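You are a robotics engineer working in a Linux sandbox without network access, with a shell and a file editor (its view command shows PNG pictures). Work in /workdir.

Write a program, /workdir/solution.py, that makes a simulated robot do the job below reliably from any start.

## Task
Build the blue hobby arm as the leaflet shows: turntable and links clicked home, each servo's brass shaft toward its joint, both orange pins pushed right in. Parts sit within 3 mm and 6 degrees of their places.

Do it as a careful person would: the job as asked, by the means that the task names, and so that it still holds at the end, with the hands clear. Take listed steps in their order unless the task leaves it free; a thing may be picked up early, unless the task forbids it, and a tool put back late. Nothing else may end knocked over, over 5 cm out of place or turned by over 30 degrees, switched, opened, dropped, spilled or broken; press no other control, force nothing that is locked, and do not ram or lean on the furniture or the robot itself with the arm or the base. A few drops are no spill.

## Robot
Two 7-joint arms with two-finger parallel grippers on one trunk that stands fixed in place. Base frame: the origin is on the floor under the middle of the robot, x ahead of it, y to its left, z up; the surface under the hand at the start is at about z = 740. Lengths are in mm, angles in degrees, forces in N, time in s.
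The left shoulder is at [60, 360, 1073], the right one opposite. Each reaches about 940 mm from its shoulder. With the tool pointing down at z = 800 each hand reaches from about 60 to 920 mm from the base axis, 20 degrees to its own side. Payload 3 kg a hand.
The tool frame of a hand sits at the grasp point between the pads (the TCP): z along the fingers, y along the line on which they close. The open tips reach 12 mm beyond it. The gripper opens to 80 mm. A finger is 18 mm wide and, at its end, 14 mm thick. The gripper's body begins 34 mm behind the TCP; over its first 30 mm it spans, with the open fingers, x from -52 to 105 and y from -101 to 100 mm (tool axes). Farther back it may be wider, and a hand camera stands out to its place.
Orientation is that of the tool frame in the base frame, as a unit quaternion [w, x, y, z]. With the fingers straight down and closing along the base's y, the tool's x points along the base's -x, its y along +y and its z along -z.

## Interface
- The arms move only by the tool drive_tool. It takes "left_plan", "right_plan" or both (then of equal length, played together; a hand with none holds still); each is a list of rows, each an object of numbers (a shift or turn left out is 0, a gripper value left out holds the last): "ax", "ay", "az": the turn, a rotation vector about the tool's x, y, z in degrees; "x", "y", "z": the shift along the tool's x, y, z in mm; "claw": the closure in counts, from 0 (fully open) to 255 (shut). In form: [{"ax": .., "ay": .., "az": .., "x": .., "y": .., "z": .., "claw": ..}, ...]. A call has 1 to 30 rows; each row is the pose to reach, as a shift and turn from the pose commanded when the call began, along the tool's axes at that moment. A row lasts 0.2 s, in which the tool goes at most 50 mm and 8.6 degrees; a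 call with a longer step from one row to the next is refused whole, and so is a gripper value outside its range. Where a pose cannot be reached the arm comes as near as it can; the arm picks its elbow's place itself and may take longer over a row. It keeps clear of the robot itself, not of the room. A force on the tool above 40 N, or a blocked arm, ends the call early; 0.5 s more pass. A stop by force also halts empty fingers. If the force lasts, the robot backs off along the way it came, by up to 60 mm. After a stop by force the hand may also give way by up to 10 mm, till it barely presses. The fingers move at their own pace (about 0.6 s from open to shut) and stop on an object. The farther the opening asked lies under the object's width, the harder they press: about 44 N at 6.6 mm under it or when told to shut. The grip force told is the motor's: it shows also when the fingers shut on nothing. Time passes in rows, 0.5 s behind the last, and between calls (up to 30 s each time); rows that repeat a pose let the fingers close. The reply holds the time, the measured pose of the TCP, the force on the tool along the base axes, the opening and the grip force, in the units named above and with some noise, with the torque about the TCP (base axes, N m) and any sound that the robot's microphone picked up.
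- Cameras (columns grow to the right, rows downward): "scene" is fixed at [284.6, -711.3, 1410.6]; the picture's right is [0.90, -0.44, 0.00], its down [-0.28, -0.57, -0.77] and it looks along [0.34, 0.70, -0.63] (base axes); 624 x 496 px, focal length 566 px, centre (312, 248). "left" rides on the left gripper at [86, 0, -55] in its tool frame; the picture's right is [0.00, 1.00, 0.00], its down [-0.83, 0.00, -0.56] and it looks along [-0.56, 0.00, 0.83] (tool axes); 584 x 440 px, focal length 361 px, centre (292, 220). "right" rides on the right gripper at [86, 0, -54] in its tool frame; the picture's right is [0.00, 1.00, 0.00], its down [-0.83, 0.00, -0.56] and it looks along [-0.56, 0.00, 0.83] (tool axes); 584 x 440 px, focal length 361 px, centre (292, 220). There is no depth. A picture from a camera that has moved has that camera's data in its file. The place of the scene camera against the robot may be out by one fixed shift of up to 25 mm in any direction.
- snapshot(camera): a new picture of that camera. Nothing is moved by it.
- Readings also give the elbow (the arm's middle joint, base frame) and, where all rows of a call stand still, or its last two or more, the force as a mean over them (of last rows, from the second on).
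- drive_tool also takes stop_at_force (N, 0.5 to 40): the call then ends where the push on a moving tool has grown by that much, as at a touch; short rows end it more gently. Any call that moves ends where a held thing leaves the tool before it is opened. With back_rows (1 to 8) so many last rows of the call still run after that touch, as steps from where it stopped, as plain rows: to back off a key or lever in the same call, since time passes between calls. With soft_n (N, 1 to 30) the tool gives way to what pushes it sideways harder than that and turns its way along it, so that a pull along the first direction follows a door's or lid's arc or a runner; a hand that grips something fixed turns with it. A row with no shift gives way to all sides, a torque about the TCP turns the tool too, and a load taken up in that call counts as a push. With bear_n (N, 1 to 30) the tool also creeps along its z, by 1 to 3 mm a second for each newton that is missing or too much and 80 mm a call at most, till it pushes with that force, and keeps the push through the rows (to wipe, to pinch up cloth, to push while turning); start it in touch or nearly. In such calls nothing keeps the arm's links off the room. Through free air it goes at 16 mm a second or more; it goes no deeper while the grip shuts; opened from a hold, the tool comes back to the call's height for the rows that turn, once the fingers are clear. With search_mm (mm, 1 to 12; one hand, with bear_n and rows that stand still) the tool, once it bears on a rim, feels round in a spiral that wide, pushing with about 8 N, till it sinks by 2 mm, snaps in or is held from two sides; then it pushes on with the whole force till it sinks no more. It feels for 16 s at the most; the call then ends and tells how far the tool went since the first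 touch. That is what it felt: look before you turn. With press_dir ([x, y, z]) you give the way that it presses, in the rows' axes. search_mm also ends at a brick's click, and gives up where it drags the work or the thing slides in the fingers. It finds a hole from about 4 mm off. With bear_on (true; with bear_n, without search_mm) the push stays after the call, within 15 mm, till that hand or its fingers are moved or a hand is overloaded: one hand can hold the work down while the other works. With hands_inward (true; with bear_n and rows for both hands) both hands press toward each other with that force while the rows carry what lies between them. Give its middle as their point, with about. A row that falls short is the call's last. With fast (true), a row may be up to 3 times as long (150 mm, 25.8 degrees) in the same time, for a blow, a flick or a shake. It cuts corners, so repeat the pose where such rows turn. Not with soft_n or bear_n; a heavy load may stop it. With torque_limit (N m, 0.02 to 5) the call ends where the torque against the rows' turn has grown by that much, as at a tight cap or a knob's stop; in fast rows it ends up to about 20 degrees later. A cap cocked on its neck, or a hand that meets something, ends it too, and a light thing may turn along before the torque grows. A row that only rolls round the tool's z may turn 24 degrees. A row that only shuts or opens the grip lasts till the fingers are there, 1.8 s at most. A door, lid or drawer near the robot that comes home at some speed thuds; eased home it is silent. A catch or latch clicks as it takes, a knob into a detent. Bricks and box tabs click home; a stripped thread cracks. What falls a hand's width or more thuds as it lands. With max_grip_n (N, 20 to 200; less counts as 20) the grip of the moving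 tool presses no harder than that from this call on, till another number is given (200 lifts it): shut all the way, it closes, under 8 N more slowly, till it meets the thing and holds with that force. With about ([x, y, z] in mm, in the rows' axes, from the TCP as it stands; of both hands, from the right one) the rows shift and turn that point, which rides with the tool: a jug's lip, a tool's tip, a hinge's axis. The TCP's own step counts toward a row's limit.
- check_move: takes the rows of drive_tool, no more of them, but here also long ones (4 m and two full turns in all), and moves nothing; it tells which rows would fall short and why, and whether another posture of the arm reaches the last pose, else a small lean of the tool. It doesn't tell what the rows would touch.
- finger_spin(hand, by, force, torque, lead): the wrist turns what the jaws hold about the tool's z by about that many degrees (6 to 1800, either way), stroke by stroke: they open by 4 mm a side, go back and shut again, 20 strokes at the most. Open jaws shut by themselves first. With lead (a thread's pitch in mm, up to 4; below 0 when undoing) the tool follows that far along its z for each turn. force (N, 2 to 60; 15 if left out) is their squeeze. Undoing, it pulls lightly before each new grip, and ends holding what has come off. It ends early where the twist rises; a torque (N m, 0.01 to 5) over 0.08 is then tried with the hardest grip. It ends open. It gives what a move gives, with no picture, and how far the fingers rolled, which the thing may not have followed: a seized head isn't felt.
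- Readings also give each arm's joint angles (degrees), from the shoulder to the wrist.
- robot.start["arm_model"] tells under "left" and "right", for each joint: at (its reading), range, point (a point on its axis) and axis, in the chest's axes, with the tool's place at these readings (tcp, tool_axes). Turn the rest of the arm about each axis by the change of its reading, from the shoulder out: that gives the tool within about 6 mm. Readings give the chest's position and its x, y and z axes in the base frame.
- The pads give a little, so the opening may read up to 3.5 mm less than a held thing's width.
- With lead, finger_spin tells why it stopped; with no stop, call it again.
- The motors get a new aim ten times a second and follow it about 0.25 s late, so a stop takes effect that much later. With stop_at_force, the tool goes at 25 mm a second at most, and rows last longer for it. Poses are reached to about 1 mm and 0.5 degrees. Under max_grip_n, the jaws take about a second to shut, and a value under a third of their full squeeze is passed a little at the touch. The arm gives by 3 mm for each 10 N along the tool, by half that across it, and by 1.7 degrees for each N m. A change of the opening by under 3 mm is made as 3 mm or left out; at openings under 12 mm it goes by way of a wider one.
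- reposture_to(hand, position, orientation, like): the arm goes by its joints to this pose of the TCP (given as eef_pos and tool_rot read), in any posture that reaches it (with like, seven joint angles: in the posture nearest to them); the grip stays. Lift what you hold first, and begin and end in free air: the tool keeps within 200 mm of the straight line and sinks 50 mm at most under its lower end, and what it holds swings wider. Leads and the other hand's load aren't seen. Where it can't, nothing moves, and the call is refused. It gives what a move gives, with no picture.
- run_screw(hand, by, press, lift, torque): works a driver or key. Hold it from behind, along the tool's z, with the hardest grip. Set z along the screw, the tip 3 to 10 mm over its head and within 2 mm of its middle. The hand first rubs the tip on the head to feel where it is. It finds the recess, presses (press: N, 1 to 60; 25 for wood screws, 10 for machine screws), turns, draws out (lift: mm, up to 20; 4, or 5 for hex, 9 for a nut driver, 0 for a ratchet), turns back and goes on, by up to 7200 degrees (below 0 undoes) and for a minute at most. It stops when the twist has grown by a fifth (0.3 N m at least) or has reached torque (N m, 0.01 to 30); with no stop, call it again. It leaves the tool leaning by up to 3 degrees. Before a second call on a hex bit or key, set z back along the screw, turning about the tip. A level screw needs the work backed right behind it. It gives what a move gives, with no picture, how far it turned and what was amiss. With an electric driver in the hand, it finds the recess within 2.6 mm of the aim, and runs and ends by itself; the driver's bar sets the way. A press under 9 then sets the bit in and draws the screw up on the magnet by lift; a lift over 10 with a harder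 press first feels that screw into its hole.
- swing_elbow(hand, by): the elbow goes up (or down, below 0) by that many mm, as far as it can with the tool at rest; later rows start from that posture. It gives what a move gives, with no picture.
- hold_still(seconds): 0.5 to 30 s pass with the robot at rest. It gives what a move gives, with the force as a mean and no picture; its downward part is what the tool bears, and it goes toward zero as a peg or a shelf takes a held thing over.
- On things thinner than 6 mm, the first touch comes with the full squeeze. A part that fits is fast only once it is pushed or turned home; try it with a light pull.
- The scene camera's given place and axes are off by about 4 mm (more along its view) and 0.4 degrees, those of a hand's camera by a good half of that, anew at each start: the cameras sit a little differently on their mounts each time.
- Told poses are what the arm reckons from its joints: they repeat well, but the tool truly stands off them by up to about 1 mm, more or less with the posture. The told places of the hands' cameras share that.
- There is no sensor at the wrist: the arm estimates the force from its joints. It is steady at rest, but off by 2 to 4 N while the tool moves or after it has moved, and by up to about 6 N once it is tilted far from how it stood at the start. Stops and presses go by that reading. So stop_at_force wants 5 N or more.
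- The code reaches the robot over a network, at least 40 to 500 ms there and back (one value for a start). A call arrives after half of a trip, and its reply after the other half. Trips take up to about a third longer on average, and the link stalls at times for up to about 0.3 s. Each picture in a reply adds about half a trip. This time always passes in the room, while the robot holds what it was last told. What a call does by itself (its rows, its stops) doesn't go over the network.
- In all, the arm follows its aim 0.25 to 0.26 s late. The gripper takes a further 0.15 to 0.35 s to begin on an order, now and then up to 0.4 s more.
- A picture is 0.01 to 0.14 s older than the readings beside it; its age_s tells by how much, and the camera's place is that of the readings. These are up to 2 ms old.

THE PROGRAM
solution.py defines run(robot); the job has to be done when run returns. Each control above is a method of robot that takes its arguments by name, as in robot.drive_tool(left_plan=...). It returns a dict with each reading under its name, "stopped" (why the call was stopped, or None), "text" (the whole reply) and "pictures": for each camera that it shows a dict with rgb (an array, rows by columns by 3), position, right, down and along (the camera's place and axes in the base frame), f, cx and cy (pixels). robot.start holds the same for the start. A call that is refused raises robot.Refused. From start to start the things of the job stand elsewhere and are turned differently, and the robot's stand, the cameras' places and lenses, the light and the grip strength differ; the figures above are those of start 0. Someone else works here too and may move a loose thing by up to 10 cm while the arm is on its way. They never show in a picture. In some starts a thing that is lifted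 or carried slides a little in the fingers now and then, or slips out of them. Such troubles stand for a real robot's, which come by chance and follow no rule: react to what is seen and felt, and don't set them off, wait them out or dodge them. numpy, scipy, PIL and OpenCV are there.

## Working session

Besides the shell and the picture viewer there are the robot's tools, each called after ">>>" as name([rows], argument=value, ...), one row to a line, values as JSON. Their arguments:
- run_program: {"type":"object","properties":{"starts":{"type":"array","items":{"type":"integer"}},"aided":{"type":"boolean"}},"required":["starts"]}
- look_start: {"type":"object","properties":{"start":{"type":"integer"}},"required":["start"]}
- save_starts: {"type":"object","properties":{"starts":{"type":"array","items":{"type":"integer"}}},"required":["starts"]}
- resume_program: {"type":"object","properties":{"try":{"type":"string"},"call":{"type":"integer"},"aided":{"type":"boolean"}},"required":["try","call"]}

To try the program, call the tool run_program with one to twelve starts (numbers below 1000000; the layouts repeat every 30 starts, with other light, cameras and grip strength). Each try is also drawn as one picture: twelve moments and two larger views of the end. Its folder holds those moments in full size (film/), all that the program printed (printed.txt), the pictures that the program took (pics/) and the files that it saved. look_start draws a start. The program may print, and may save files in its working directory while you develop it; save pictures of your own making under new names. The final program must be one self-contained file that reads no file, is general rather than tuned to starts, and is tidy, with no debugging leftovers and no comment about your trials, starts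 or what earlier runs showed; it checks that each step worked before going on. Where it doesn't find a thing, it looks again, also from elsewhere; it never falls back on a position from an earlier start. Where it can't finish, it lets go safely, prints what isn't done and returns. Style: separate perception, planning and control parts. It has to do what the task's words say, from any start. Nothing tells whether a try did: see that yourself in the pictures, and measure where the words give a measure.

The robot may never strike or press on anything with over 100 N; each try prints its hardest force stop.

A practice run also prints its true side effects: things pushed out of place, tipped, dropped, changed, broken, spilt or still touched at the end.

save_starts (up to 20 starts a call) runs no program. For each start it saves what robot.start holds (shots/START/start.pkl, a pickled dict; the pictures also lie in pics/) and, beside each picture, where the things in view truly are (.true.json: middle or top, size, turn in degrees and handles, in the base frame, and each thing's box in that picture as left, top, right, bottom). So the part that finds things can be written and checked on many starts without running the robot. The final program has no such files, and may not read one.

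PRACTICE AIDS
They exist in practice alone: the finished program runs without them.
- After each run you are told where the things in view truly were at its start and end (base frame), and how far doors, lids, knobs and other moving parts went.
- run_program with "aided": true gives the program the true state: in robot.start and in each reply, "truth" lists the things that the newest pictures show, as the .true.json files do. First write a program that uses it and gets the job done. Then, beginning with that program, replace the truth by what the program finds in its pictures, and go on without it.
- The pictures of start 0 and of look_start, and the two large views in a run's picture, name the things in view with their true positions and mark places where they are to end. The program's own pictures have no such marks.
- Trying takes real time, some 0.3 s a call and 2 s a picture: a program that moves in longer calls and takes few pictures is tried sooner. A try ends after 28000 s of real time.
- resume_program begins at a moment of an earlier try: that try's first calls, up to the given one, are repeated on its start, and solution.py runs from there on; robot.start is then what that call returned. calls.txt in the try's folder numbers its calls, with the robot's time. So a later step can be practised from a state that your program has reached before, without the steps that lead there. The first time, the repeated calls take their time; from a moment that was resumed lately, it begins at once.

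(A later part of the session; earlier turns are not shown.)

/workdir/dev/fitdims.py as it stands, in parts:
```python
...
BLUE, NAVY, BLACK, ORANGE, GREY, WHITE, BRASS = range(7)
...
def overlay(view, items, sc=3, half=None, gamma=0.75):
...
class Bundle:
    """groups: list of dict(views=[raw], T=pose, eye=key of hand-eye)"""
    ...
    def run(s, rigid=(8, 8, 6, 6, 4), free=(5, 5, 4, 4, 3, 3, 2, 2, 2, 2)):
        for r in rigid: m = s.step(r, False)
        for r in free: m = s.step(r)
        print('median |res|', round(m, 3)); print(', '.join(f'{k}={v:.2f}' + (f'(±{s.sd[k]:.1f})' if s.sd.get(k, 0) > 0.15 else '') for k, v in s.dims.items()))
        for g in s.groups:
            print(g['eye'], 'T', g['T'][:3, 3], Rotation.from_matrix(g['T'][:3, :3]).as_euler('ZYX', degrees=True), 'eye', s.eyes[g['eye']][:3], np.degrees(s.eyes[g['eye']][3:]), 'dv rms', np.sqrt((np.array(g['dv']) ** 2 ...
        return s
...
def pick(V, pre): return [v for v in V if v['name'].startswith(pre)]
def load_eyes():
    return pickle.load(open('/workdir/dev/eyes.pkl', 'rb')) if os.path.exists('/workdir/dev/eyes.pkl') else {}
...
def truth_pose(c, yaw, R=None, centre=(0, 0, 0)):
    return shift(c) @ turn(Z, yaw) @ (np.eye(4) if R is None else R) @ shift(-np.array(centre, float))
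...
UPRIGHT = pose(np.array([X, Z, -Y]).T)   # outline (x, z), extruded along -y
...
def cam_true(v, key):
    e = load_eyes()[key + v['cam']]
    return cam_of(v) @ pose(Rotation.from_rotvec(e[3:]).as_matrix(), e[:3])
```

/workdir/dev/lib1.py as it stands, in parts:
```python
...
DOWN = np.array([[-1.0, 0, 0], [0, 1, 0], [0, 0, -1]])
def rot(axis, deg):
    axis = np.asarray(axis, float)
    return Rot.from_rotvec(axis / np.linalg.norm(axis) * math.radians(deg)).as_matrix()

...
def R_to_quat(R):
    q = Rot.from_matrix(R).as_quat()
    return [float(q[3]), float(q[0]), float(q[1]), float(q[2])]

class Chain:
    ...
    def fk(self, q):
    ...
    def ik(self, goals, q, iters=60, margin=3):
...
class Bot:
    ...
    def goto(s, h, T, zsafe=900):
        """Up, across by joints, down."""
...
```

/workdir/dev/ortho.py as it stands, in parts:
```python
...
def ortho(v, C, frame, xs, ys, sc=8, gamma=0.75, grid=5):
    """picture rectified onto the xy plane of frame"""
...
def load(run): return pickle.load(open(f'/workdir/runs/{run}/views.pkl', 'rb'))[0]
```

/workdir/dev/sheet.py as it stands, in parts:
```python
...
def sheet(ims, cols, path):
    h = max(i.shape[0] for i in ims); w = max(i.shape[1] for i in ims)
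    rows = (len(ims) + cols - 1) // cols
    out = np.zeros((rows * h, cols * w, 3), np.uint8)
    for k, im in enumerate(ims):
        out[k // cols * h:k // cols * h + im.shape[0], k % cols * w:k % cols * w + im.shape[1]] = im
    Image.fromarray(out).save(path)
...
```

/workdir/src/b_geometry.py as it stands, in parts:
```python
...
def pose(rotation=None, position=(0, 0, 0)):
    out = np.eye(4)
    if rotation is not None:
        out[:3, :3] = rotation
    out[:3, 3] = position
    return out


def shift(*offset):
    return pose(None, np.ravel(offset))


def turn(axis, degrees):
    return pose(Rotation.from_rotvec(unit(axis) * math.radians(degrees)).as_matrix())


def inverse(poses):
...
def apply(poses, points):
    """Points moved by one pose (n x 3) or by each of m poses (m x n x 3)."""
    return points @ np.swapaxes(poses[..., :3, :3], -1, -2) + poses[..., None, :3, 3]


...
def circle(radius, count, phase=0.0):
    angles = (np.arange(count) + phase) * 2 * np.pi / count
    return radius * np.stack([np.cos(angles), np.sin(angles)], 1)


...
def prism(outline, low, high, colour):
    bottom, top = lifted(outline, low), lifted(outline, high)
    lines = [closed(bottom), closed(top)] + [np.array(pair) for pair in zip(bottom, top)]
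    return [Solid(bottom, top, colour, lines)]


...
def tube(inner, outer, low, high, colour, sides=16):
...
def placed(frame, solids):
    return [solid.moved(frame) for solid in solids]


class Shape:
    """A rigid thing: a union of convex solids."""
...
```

View /workdir/m.png

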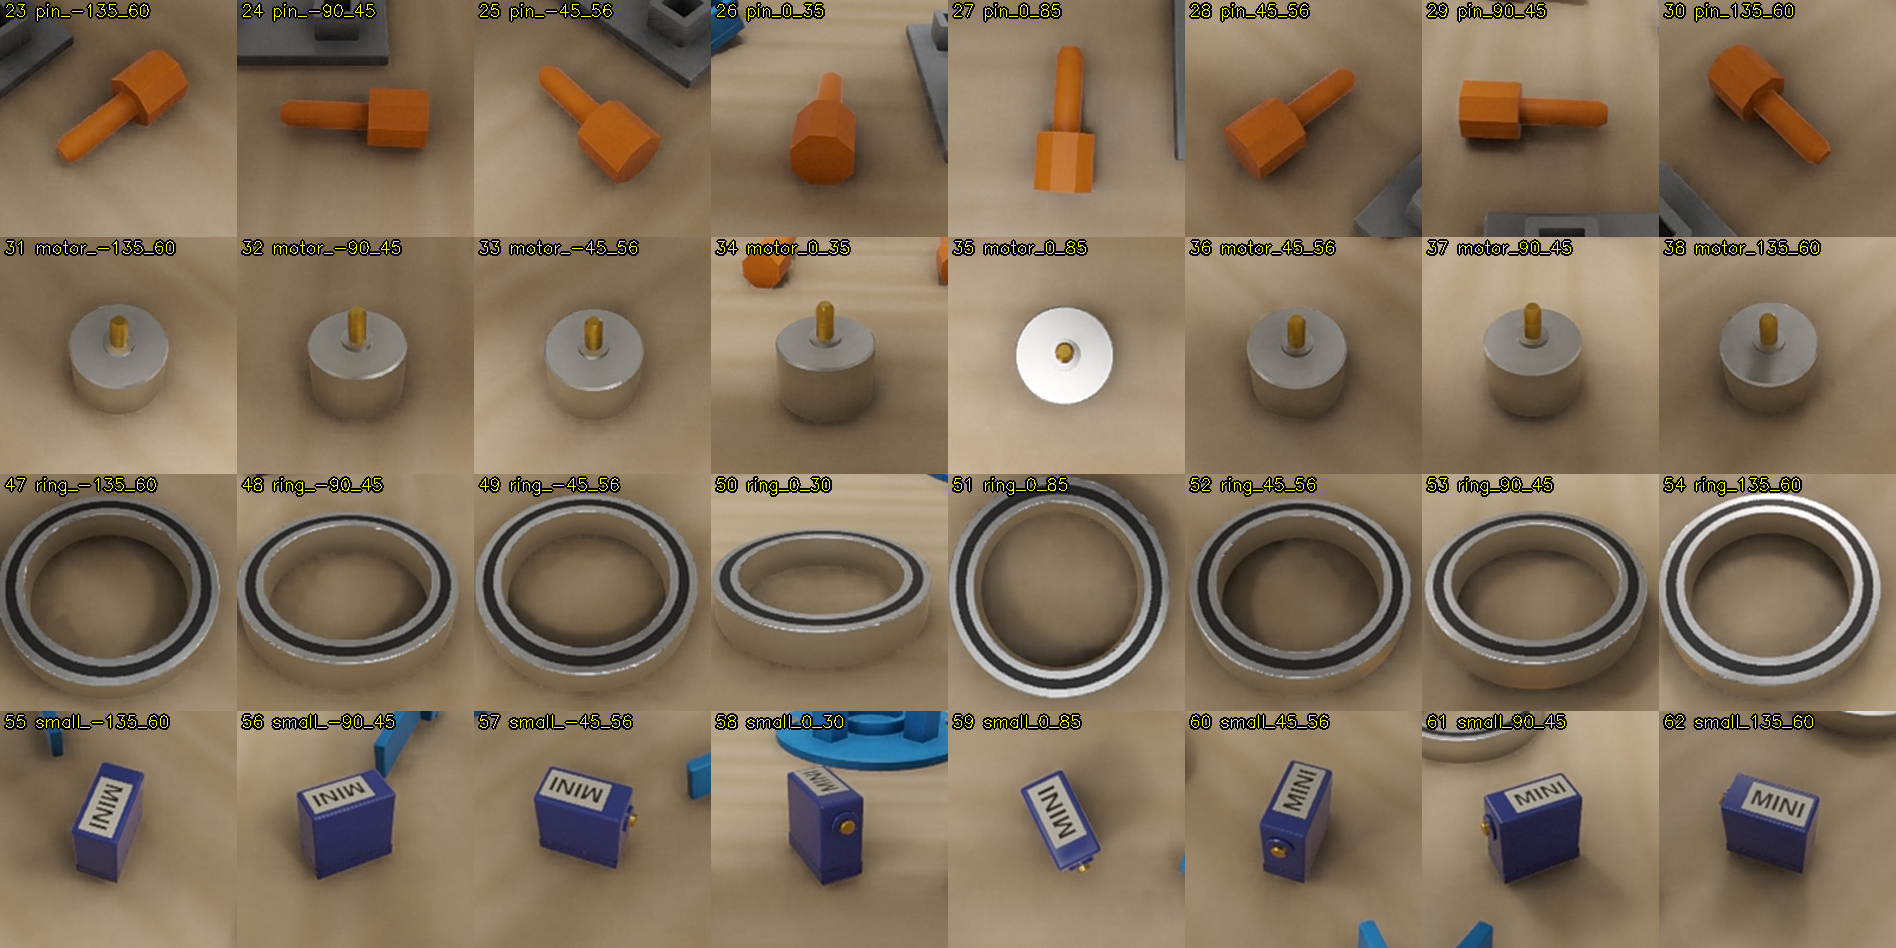

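View /workdir/m2.png

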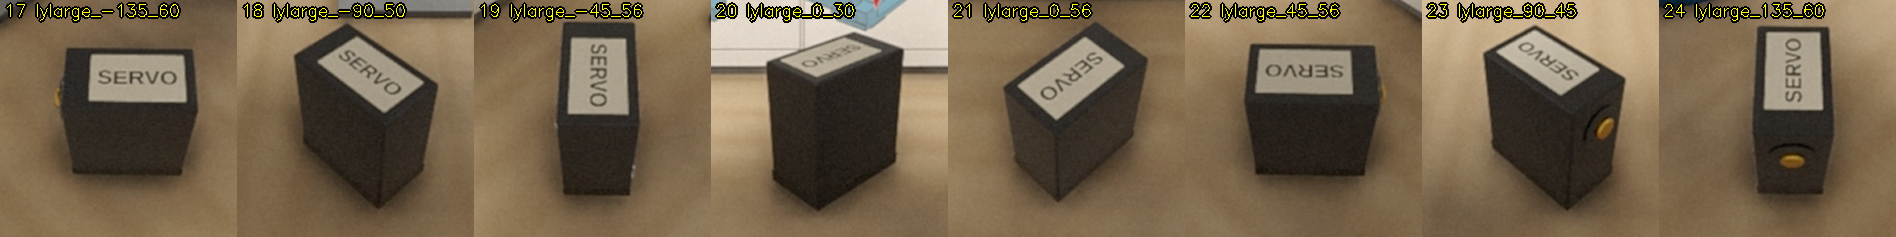

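```bash
cd /workdir && cat > dev/f_small.py <<'E'
from fitdims import *
def pin(af, hl, r, l1, L, rt):
    return prism(circle(af / 2 / np.cos(np.pi / 8), 8, 0.5), -hl, 0, ORANGE) + rod(r, 0, l1, ORANGE) + rod(r, l1, L, ORANGE, tip_radius=rt)
def motor(R, h, r1, h1, r2, h2):
    return rod(R, 0, h, GREY, sides=24) + rod(r1, h, h1, GREY, sides=8) + rod(r2, h1, h2, BRASS, sides=8)
def ring(ri, r1, r2, ro, h):
    return tube(ri, r1, 0, h, GREY, 32) + tube(r1, r2, 0, h, BLACK, 32) + tube(r2, ro, 0, h, GREY, 32)
def servo(w, y0, y1, h, lw, l0, l1, sz, sr, sy, br, by):
    s = box(w, (y0, y1), (0, h), NAVY) + box(lw, (l0, l1), (h - 1, h + 0.05), WHITE)
    return s + placed(shift(0, 0, sz) @ UPRIGHT, rod(br, -y0, by, NAVY) + rod(sr, by, sy, BRASS))
if __name__ == '__main__':
    eyes = load_eyes()
    V = load('006_start25')
    ims = []
    def go(f, d, views, T, eye, fixed=(), flat=False):
        B = Bundle(f, d, [dict(views=views, T=T, eye=eye, flat=flat)], eyes, eye_free=False, dim_sigma=2, fixed=fixed).run(rigid=(6, 6, 4))
        sh = Shape(f(**B.dims)); g = B.groups[0]
        ims.extend(overlay(g['V'][i], [(sh, g['T'])], half=310) for i in (0, 1, 3, 4, 5, 6))
    go(pin, dict(af=16, hl=16, r=4, l1=22, L=25, rt=2.5), pick(V, 'pin'), truth_pose([535, -192, 748], -3, turn(Y, 90), (0, 0, 4.5)), '25right')
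    go(motor, dict(R=14, h=18, r1=4, h1=19.5, r2=2.5, h2=30), pick(V, 'motor'), truth_pose([447, -136, 740.4], 0), '25right', flat=True)
    go(ring, dict(ri=22, r1=24, r2=27, ro=29, h=10), pick(V, 'ring'), truth_pose([483, 111, 739.7], 0), '25left', flat=True)
    go(servo, dict(w=12, y0=-11.5, y1=11.5, h=24, lw=9, l0=-7, l1=10, sz=18, sr=2, sy=14, br=4, by=12.5), pick(V, 'small'), truth_pose([510, 37, 739.7], -64), '25left', flat=True, fixed=['y1'])
    go(servo, dict(w=20, y0=-17, y1=17, h=40, lw=15, l0=-10, l1=13.5, sz=30, sr=3, sy=19.5, br=7, by=18), pick(load('007_start29'), 'lylarge'), truth_pose([753, -4, 740.7], 44), '29right', flat=True, fixed=['y1'])
    sheet(ims, 6, '/workdir/m.png')
E
python3 dev/f_small.py
cat > dev/t4.py <<'E'
from fitdims import *
V = load('007_start25')
T = truth_pose([748, -165, 740], -87)
ims = [ortho(V[16], cam_true(V[16], '25'), T @ shift(0, 0, 5.5), (-170, 170), (-40, 40), sc=5.5, grid=10)]
V2 = load('007_start27')
T = truth_pose([565, -255, 740], -90)
ims += [np.hstack([ortho(V[19], cam_true(V[19], '25'), T @ shift(0, 0, z), (-50, 50), (-50, 50), sc=5.5) for z in (5.5, 15.5)])]
sheet(ims, 1, '/workdir/m2.png')
E
python3 dev/t4.py; python3 dev/sheet.py runs/007_start25 stand,fstand 292 4 m3.png
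```

```text
median |res| 0.131
af=15.92, hl=16.03, r=3.93, l1=23.18(±0.2), L=24.98, rt=2.48(±0.2)
25right T [ 529.89 -191.43  748.49] [-162.44   89.86 -159.19] eye [-0.97 -1.1  -1.9 ] [ 0.05  0.09 -0.07] dv rms [0.11 0.08 0.04 0.01 0.02 0.01]
median |res| 0.278
R=13.93, h=17.76, r1=4.36, h1=19.91(±0.2), r2=2.45, h2=28.63(±0.2)
25right T [ 445.94 -135.75  740.4 ] [38.8  0.   0. ] eye [-0.97 -1.1  -1.9 ] [ 0.05  0.09 -0.07] dv rms [0.11 0.37 0.22 0.07 0.02 0.01]
median |res| 0.188
ri=22.03, r1=24.01, r2=26.87, ro=28.82, h=9.79
25left T [483.1  111.05 739.7 ] [1.55 0.   0.  ] eye [-1.81 -1.17  5.95] [-0.03  0.01 -0.01] dv rms [0.14 0.07 0.13 0.03 0.02 0.01]
median |res| 0.358
w=11.63, y0=-11.26, y1=11.50, h=23.16, lw=8.51, l0=-5.98, l1=10.23, sz=17.28, sr=1.75, sy=13.75, br=3.28, by=12.64
25left T [509.86  37.1  739.7 ] [-64.16  -0.     0.  ] eye [-1.81 -1.17  5.95] [-0.03  0.01 -0.01] dv rms [0.08 0.38 0.07 0.05 0.02 0.02]
median |res| 0.235
w=19.43, y0=-16.51, y1=17.00, h=39.47, lw=14.09, l0=-9.73, l1=14.18, sz=29.55(±0.2), sr=2.73, sy=18.74, br=5.87, by=17.87
29right T [753.67  -3.88 740.7 ] [44.02 -0.   -0.  ] eye [2.63 0.21 6.71] [0.05 0.06 0.09] dv rms [0.13 0.28 0.18 0.02 0.01 0.02]
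```

View /workdir/m.png

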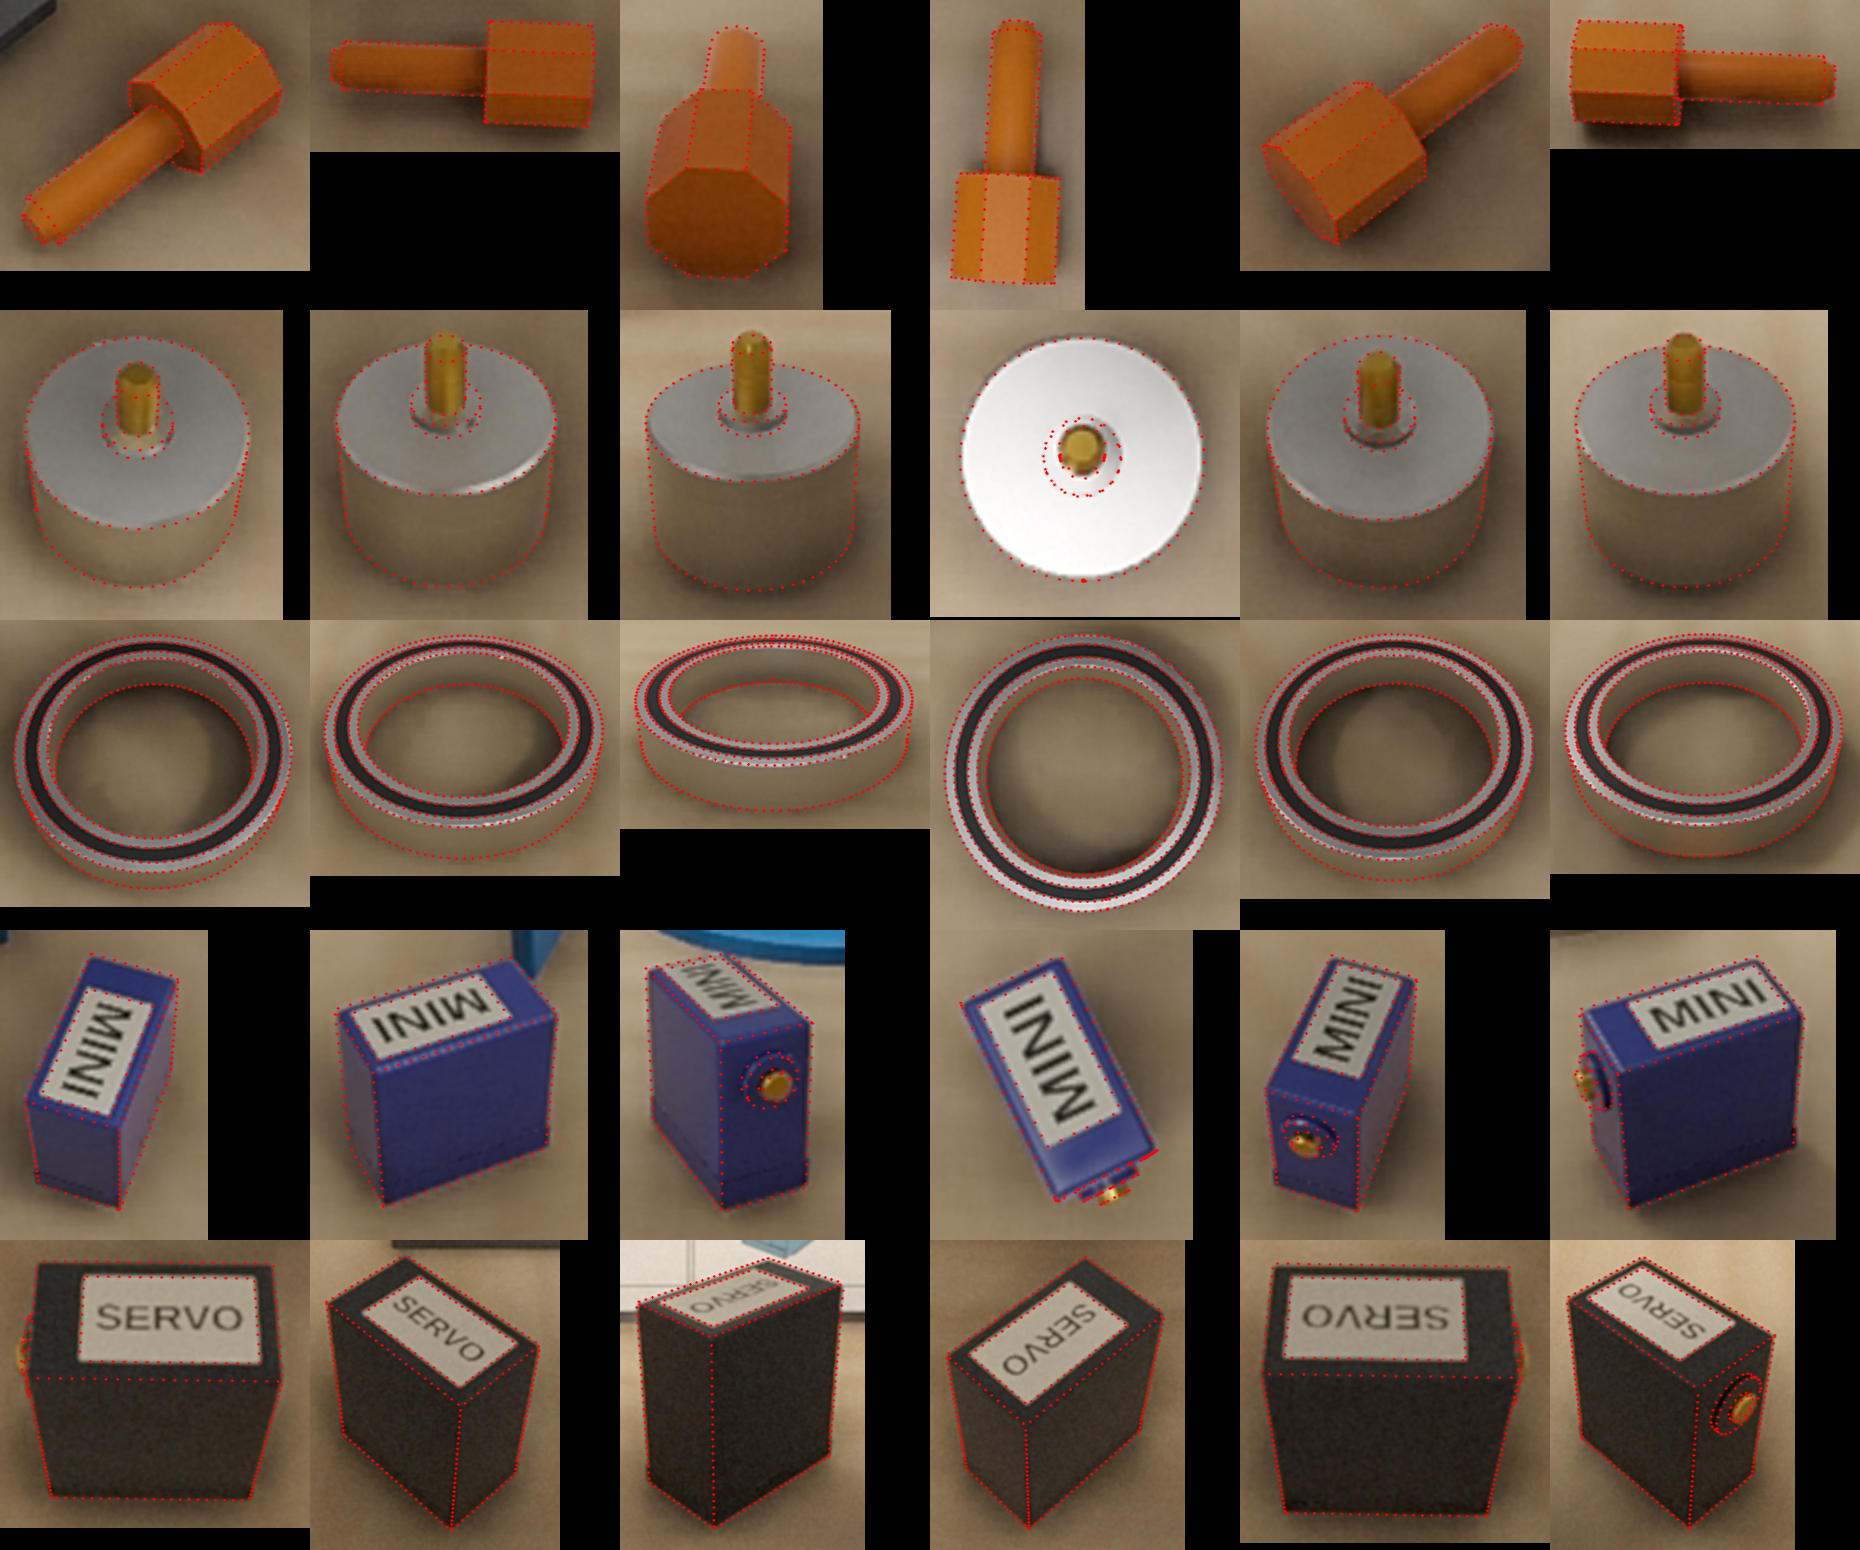

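View /workdir/m2.png

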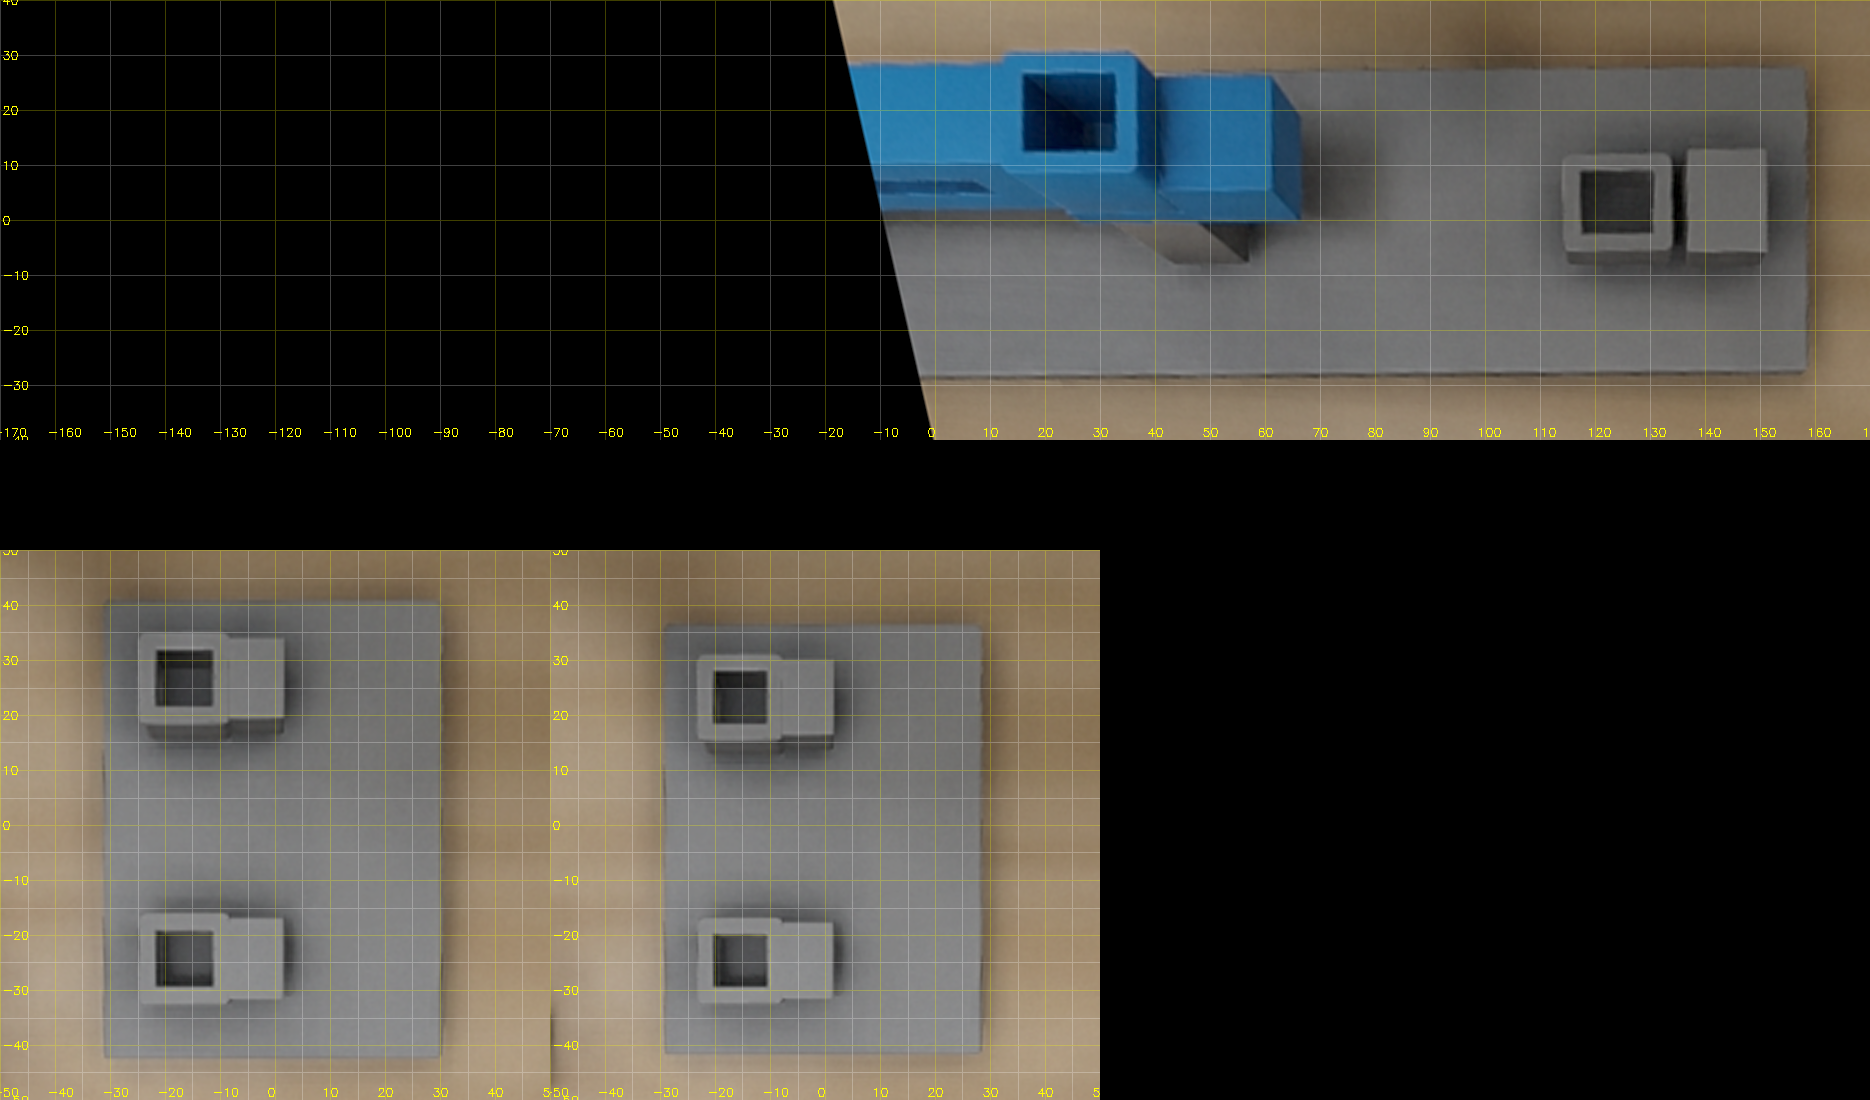

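```bash
cd /workdir && python3 - <<'E'
import sys; sys.path.insert(0,'dev')
from fitdims import *
s=pickle.load(open('shots/25/start.pkl','rb'))
for h in ('right','left'): print(h,s['arm_model'][h])
V=load('007_start25')
ims=[]
for i in (29,30,31,32,33,34,35,36,38,39):
    v=V[i]; C=cam_true(v,'25'); T=v['T']['right']; e=apply(inverse(T),C[None,:3,3])[0]; print(i,v['name'],e,v['width'])
E
python3 dev/sheet.py runs/007_start25 hand,tips 292 4 m.png
```

```text
right {'at': [6.73, -7.23, 5.75, 133.42, 0.87, 53.9, 11.91], 'range': [[-164.0, 164.0], [-99.0, 99.0], [-164.0, 164.0], [6.0, 174.0], [-164.0, 164.0], [-33.0, 179.0], [-209.0, 119.0]], 'point': [[60.0, -360.0, 0.0], [60.0, -360.0, 0.0], [20.5, -364.7, 313.5], [100.4, -346.9, 323.8], [451.0, -271.7, 163.5], [451.0, -271.7, 163.5], [536.8, -253.6, 56.3]], 'axis': [[0.0, 0.0, 1.0], [-0.1172, 0.9931, 0.0], [-0.125, -0.0147, 0.992], [-0.2153, 0.9765, -0.0126], [0.7894, 0.1664, -0.5909], [-0.2066, 0.9784, -0.0004], [-0.0021, -0.0008, -1.0]], 'slides': [False, False, False, False, False, False, False], 'tcp': [536.6, -253.7, -43.7], 'tool_axes': [[-1.0, -0.0003, 0.0021], [-0.0003, 1.0, -0.0008], [-0.0021, -0.0008, -1.0]]}
left {'at': [10.32, -13.51, 7.57, 144.33, 2.33, 49.06, 16.17], 'range': [[-164.0, 164.0], [-99.0, 99.0], [-164.0, 164.0], [6.0, 174.0], [-164.0, 164.0], [-33.0, 179.0], [-209.0, 119.0]], 'point': [[60.0, 360.0, 0.0], [60.0, 360.0, 0.0], [-12.6, 373.2, 307.3], [63.7, 348.3, 326.4], [393.3, 249.3, 137.2], [393.3, 249.3, 137.2], [477.9, 224.8, 30.2]], 'axis': [[0.0, 0.0, -1.0], [0.1792, 0.9838, 0.0], [0.2298, -0.0419, -0.9723], [0.3036, 0.9523, 0.0308], [-0.7259, 0.2102, 0.6549], [0.2782, 0.9605, 0.0], [-0.0005, 0.0001, 1.0]], 'slides': [False, False, False, False, False, False, False], 'tcp': [477.9, 224.8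, -69.8], 'tool_axes': [[-1.0, -0.0002, -0.0005], [-0.0002, 1.0, -0.0001], [0.0005, -0.0001, -1.0]]}
29 hand_0 [  2.34 250.57 -86.79] {'left': 80.2, 'right': 80.2}
30 hand_1 [-271.23    1.54  -81.45] {'left': 80.2, 'right': 80.2}
31 hand_2 [272.36  -2.56 -83.67] {'left': 80.2, 'right': 80.2}
32 hand_3 [-183.24  185.89  -83.45] {'left': 80.2, 'right': 80.2}
33 hand_4 [  1.97  79.94 210.35] {'left': 80.2, 'right': 80.2}
34 hand_5 [-187.1     0.87  126.57] {'left': 80.2, 'right': 80.2}
35 tips_0 [  1.22 201.8  -25.63] {'left': 80.2, 'right': 80.2}
36 tips_1c [-73.62 161.94 -26.19] {'left': 80.2, 'right': 16.7}
38 tips_2 [ 14.82  70.05 126.58] {'left': 80.2, 'right': 79.4}
39 tips_2c [ 14.81  70.11 126.45] {'left': 80.2, 'right': 17.1}
```

View /workdir/m.png

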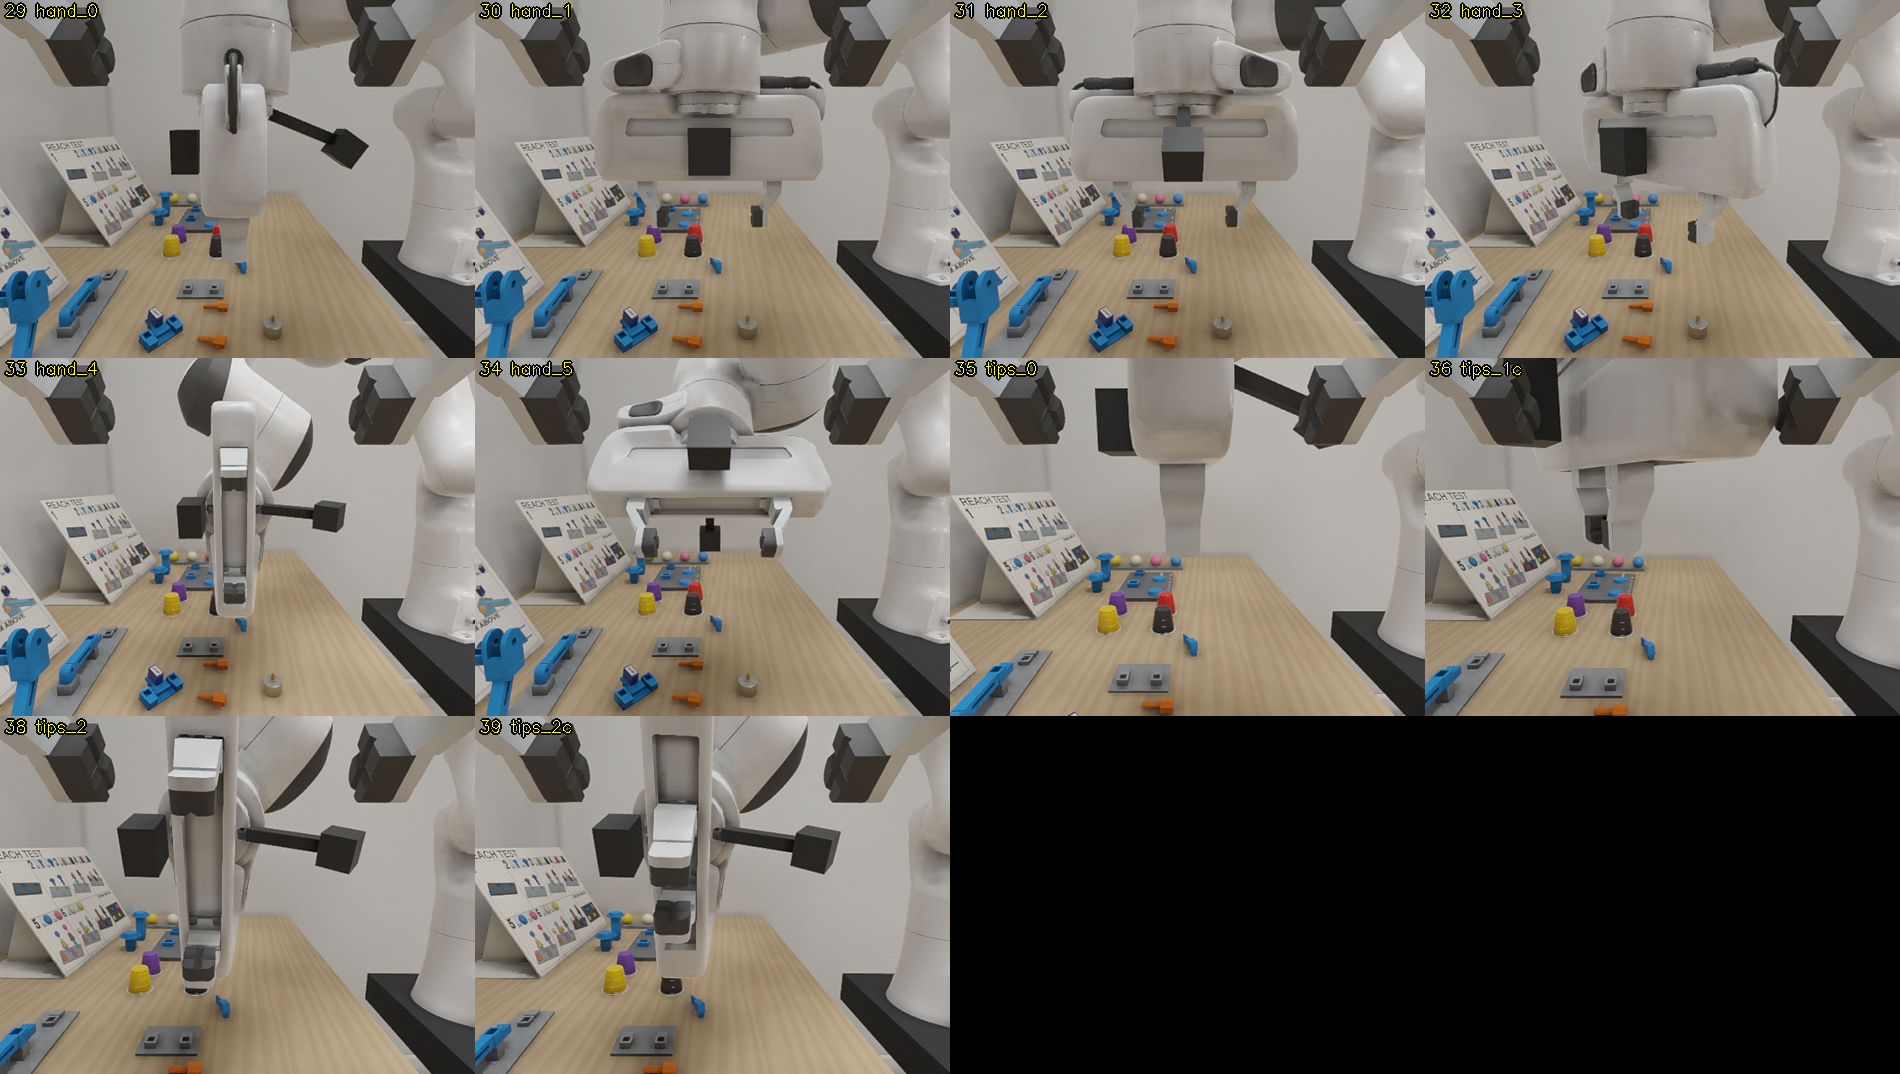

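```bash
cd /workdir && cat > dev/t4.py <<'E'
from fitdims import *
V = load('007_start25')
def o(i, F, xs, ys, sc, grid=10): return ortho(V[i], cam_true(V[i], '25'), V[i]['T']['right'] @ F, xs, ys, sc=sc, grid=grid, gamma=1.3)
XZ = pose(np.array([X, -Z, Y]).T); YZ = pose(np.array([Y, -Z, -X]).T)
ims = [o(29, XZ, (-70, 120), (-20, 190), 3.3), o(30, YZ, (-115, 115), (-20, 190), 3), o(29, shift(0, 95, 0) @ XZ, (-60, 60), (-20, 190), 3.3)]
sheet(ims, 3, '/workdir/m.png')
ims = [o(35, shift(0, 54, 0) @ XZ, (-25, 25), (-20, 45), 9, 5), o(30, shift(-9, 0, 0) @ YZ, (25, 75), (-20, 45), 9, 5), o(34, shift(-9, 0, 0) @ YZ, (25, 75), (-20, 45), 9, 5), o(38, shift(0, 0, 11.5), (-25, 25), (25, 70), 9, 5)]
sheet(ims, 4, '/workdir/m2.png')
E
python3 dev/t4.py
```

```text
(no output)
```

View /workdir/m.png

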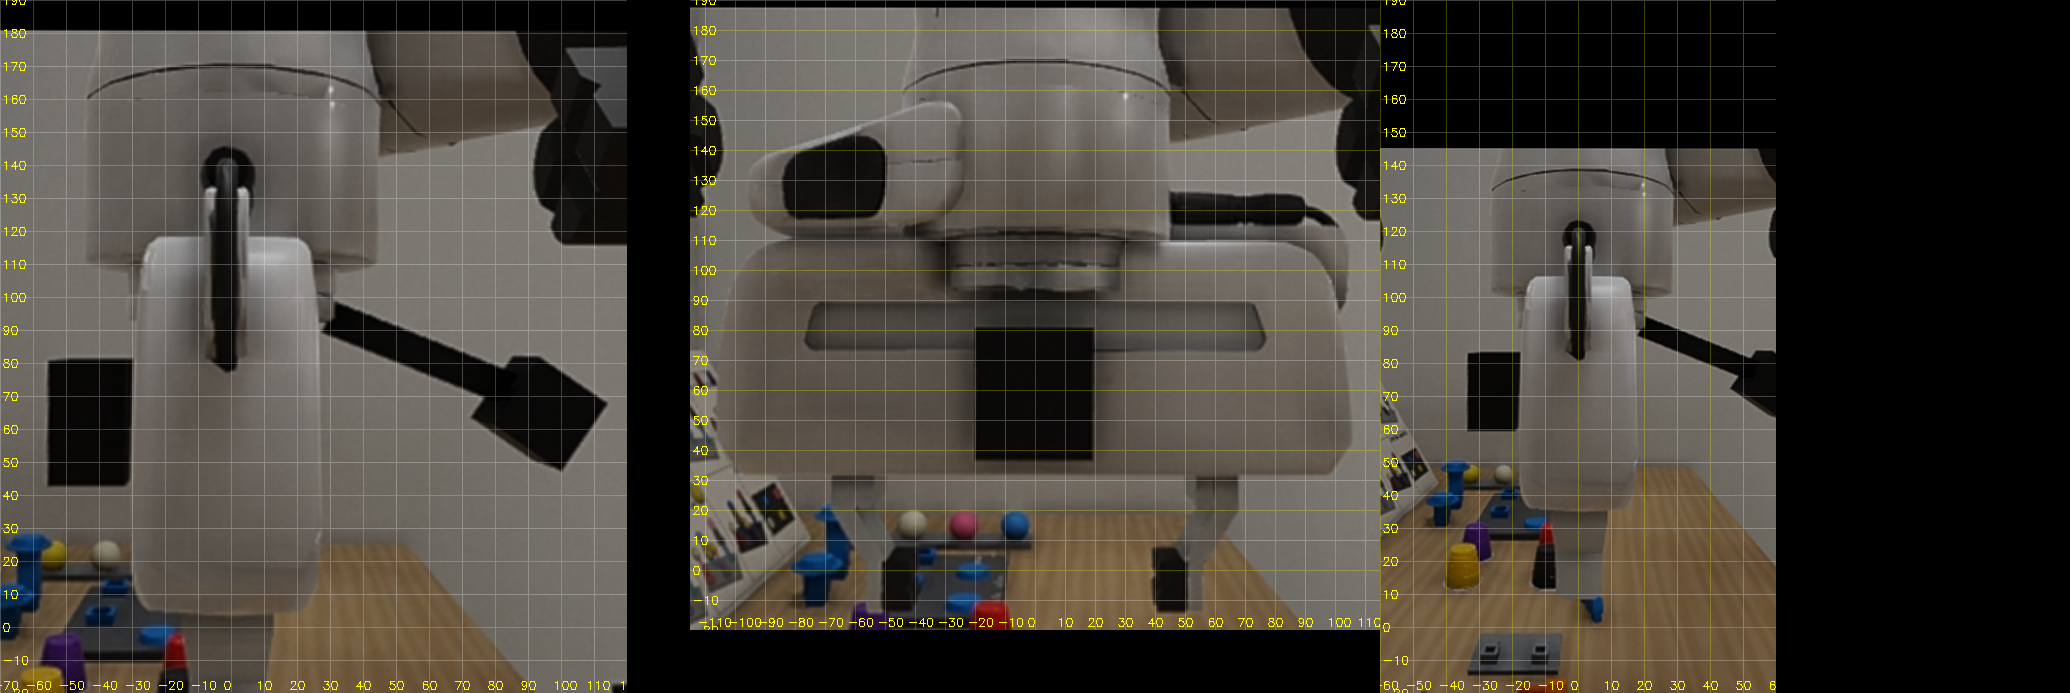

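View /workdir/m2.png

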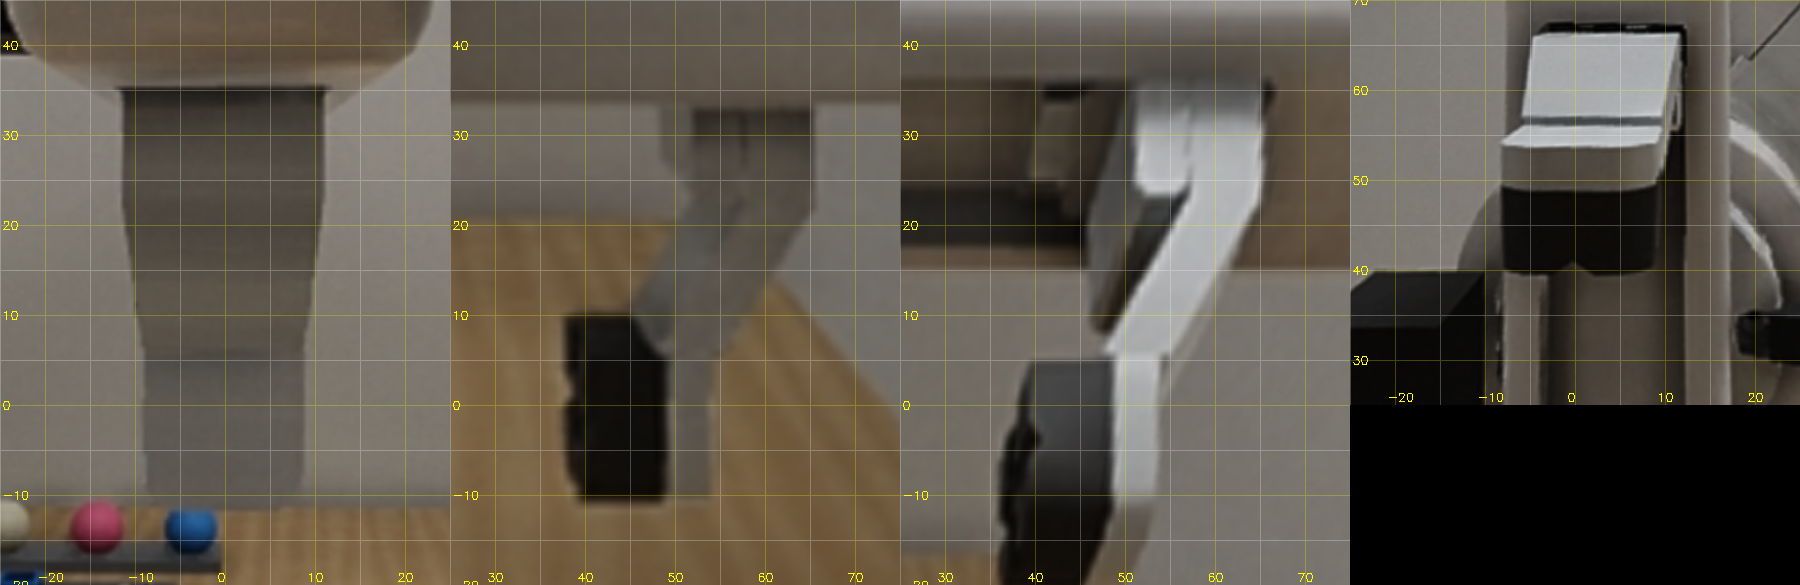

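```bash
cd /workdir && cat dev/lib1.py > solution.py && cat >> solution.py <<'E'

def run(robot):
    import time
    b = Bot(robot)
    rng = np.random.default_rng(0)
    h = 'right'; ch = b.chain[h]
    b.goto('left', pose(DOWN, [400, 550, 1150]))
    n = 0
    while n < 12:
        R = rot([0, 0, 1], rng.uniform(-150, 150)) @ rot([0, 1, 0], rng.uniform(-70, 70)) @ DOWN
        T = pose(R, [rng.uniform(400, 650), rng.uniform(-350, -50), rng.uniform(1050, 1150)])
        seed = b.q(h) + rng.normal(0, 0.5, 7)
        q, ok = ch.ik(T, seed, margin=10)
        if not ok[0]: continue
        q = q[0]; n += 1
        q0 = b.q(h); t0 = b.last['time_s']; w0 = time.time()
        P = ch.fk(q0 + (q - q0) * np.linspace(0, 1, 30)[:, None])[0][:, :3, 3]
        u = P[-1] - P[0]; s = np.clip((P - P[0]) @ u / (u @ u), 0, 1)
        dev = np.linalg.norm(P - P[0] - s[:, None] * u, axis=1).max(); sink = min(P[0, 2], P[-1, 2]) - P[:, 2].min()
        try:
            b.last = robot.reposture_to(hand=h, position=[float(x) for x in T[:3, 3]], orientation=R_to_quat(R), like=[float(x) for x in np.degrees(q)])
        except robot.Refused as e:
            print('refused', round(dev), round(sink), e); continue
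        print('dev', round(dev), 'sink', round(sink), 'dq', np.degrees(np.abs(q - q0).max()).round(), 'len', np.linalg.norm(np.diff(P, axis=0), axis=1).sum().round(), 't', round(b.last['time_s'] - t0, 1), 'real', round(time.time() - w0, 1), 'qerr', np.degrees(b.q(h) - q).round(0), 'perr', (b.T(h)[:3, 3] - T[:3, 3]).round(1))
        if n == 1: print(b.last['text'])
        q1 = b.q(h)
        b.last = robot.drive_tool(right_plan=[{'z': 5 * i} for i in (1, 2, 3, 4, 3, 2, 1, 0, 0, 0)])
        print('   drift', np.degrees(b.q(h) - q1).round(0), (b.T(h)[:3, 3] - T[:3, 3]).round(1), np.round(b.last['right_ft_force'], 1))
E
```

```text
(no output)
```

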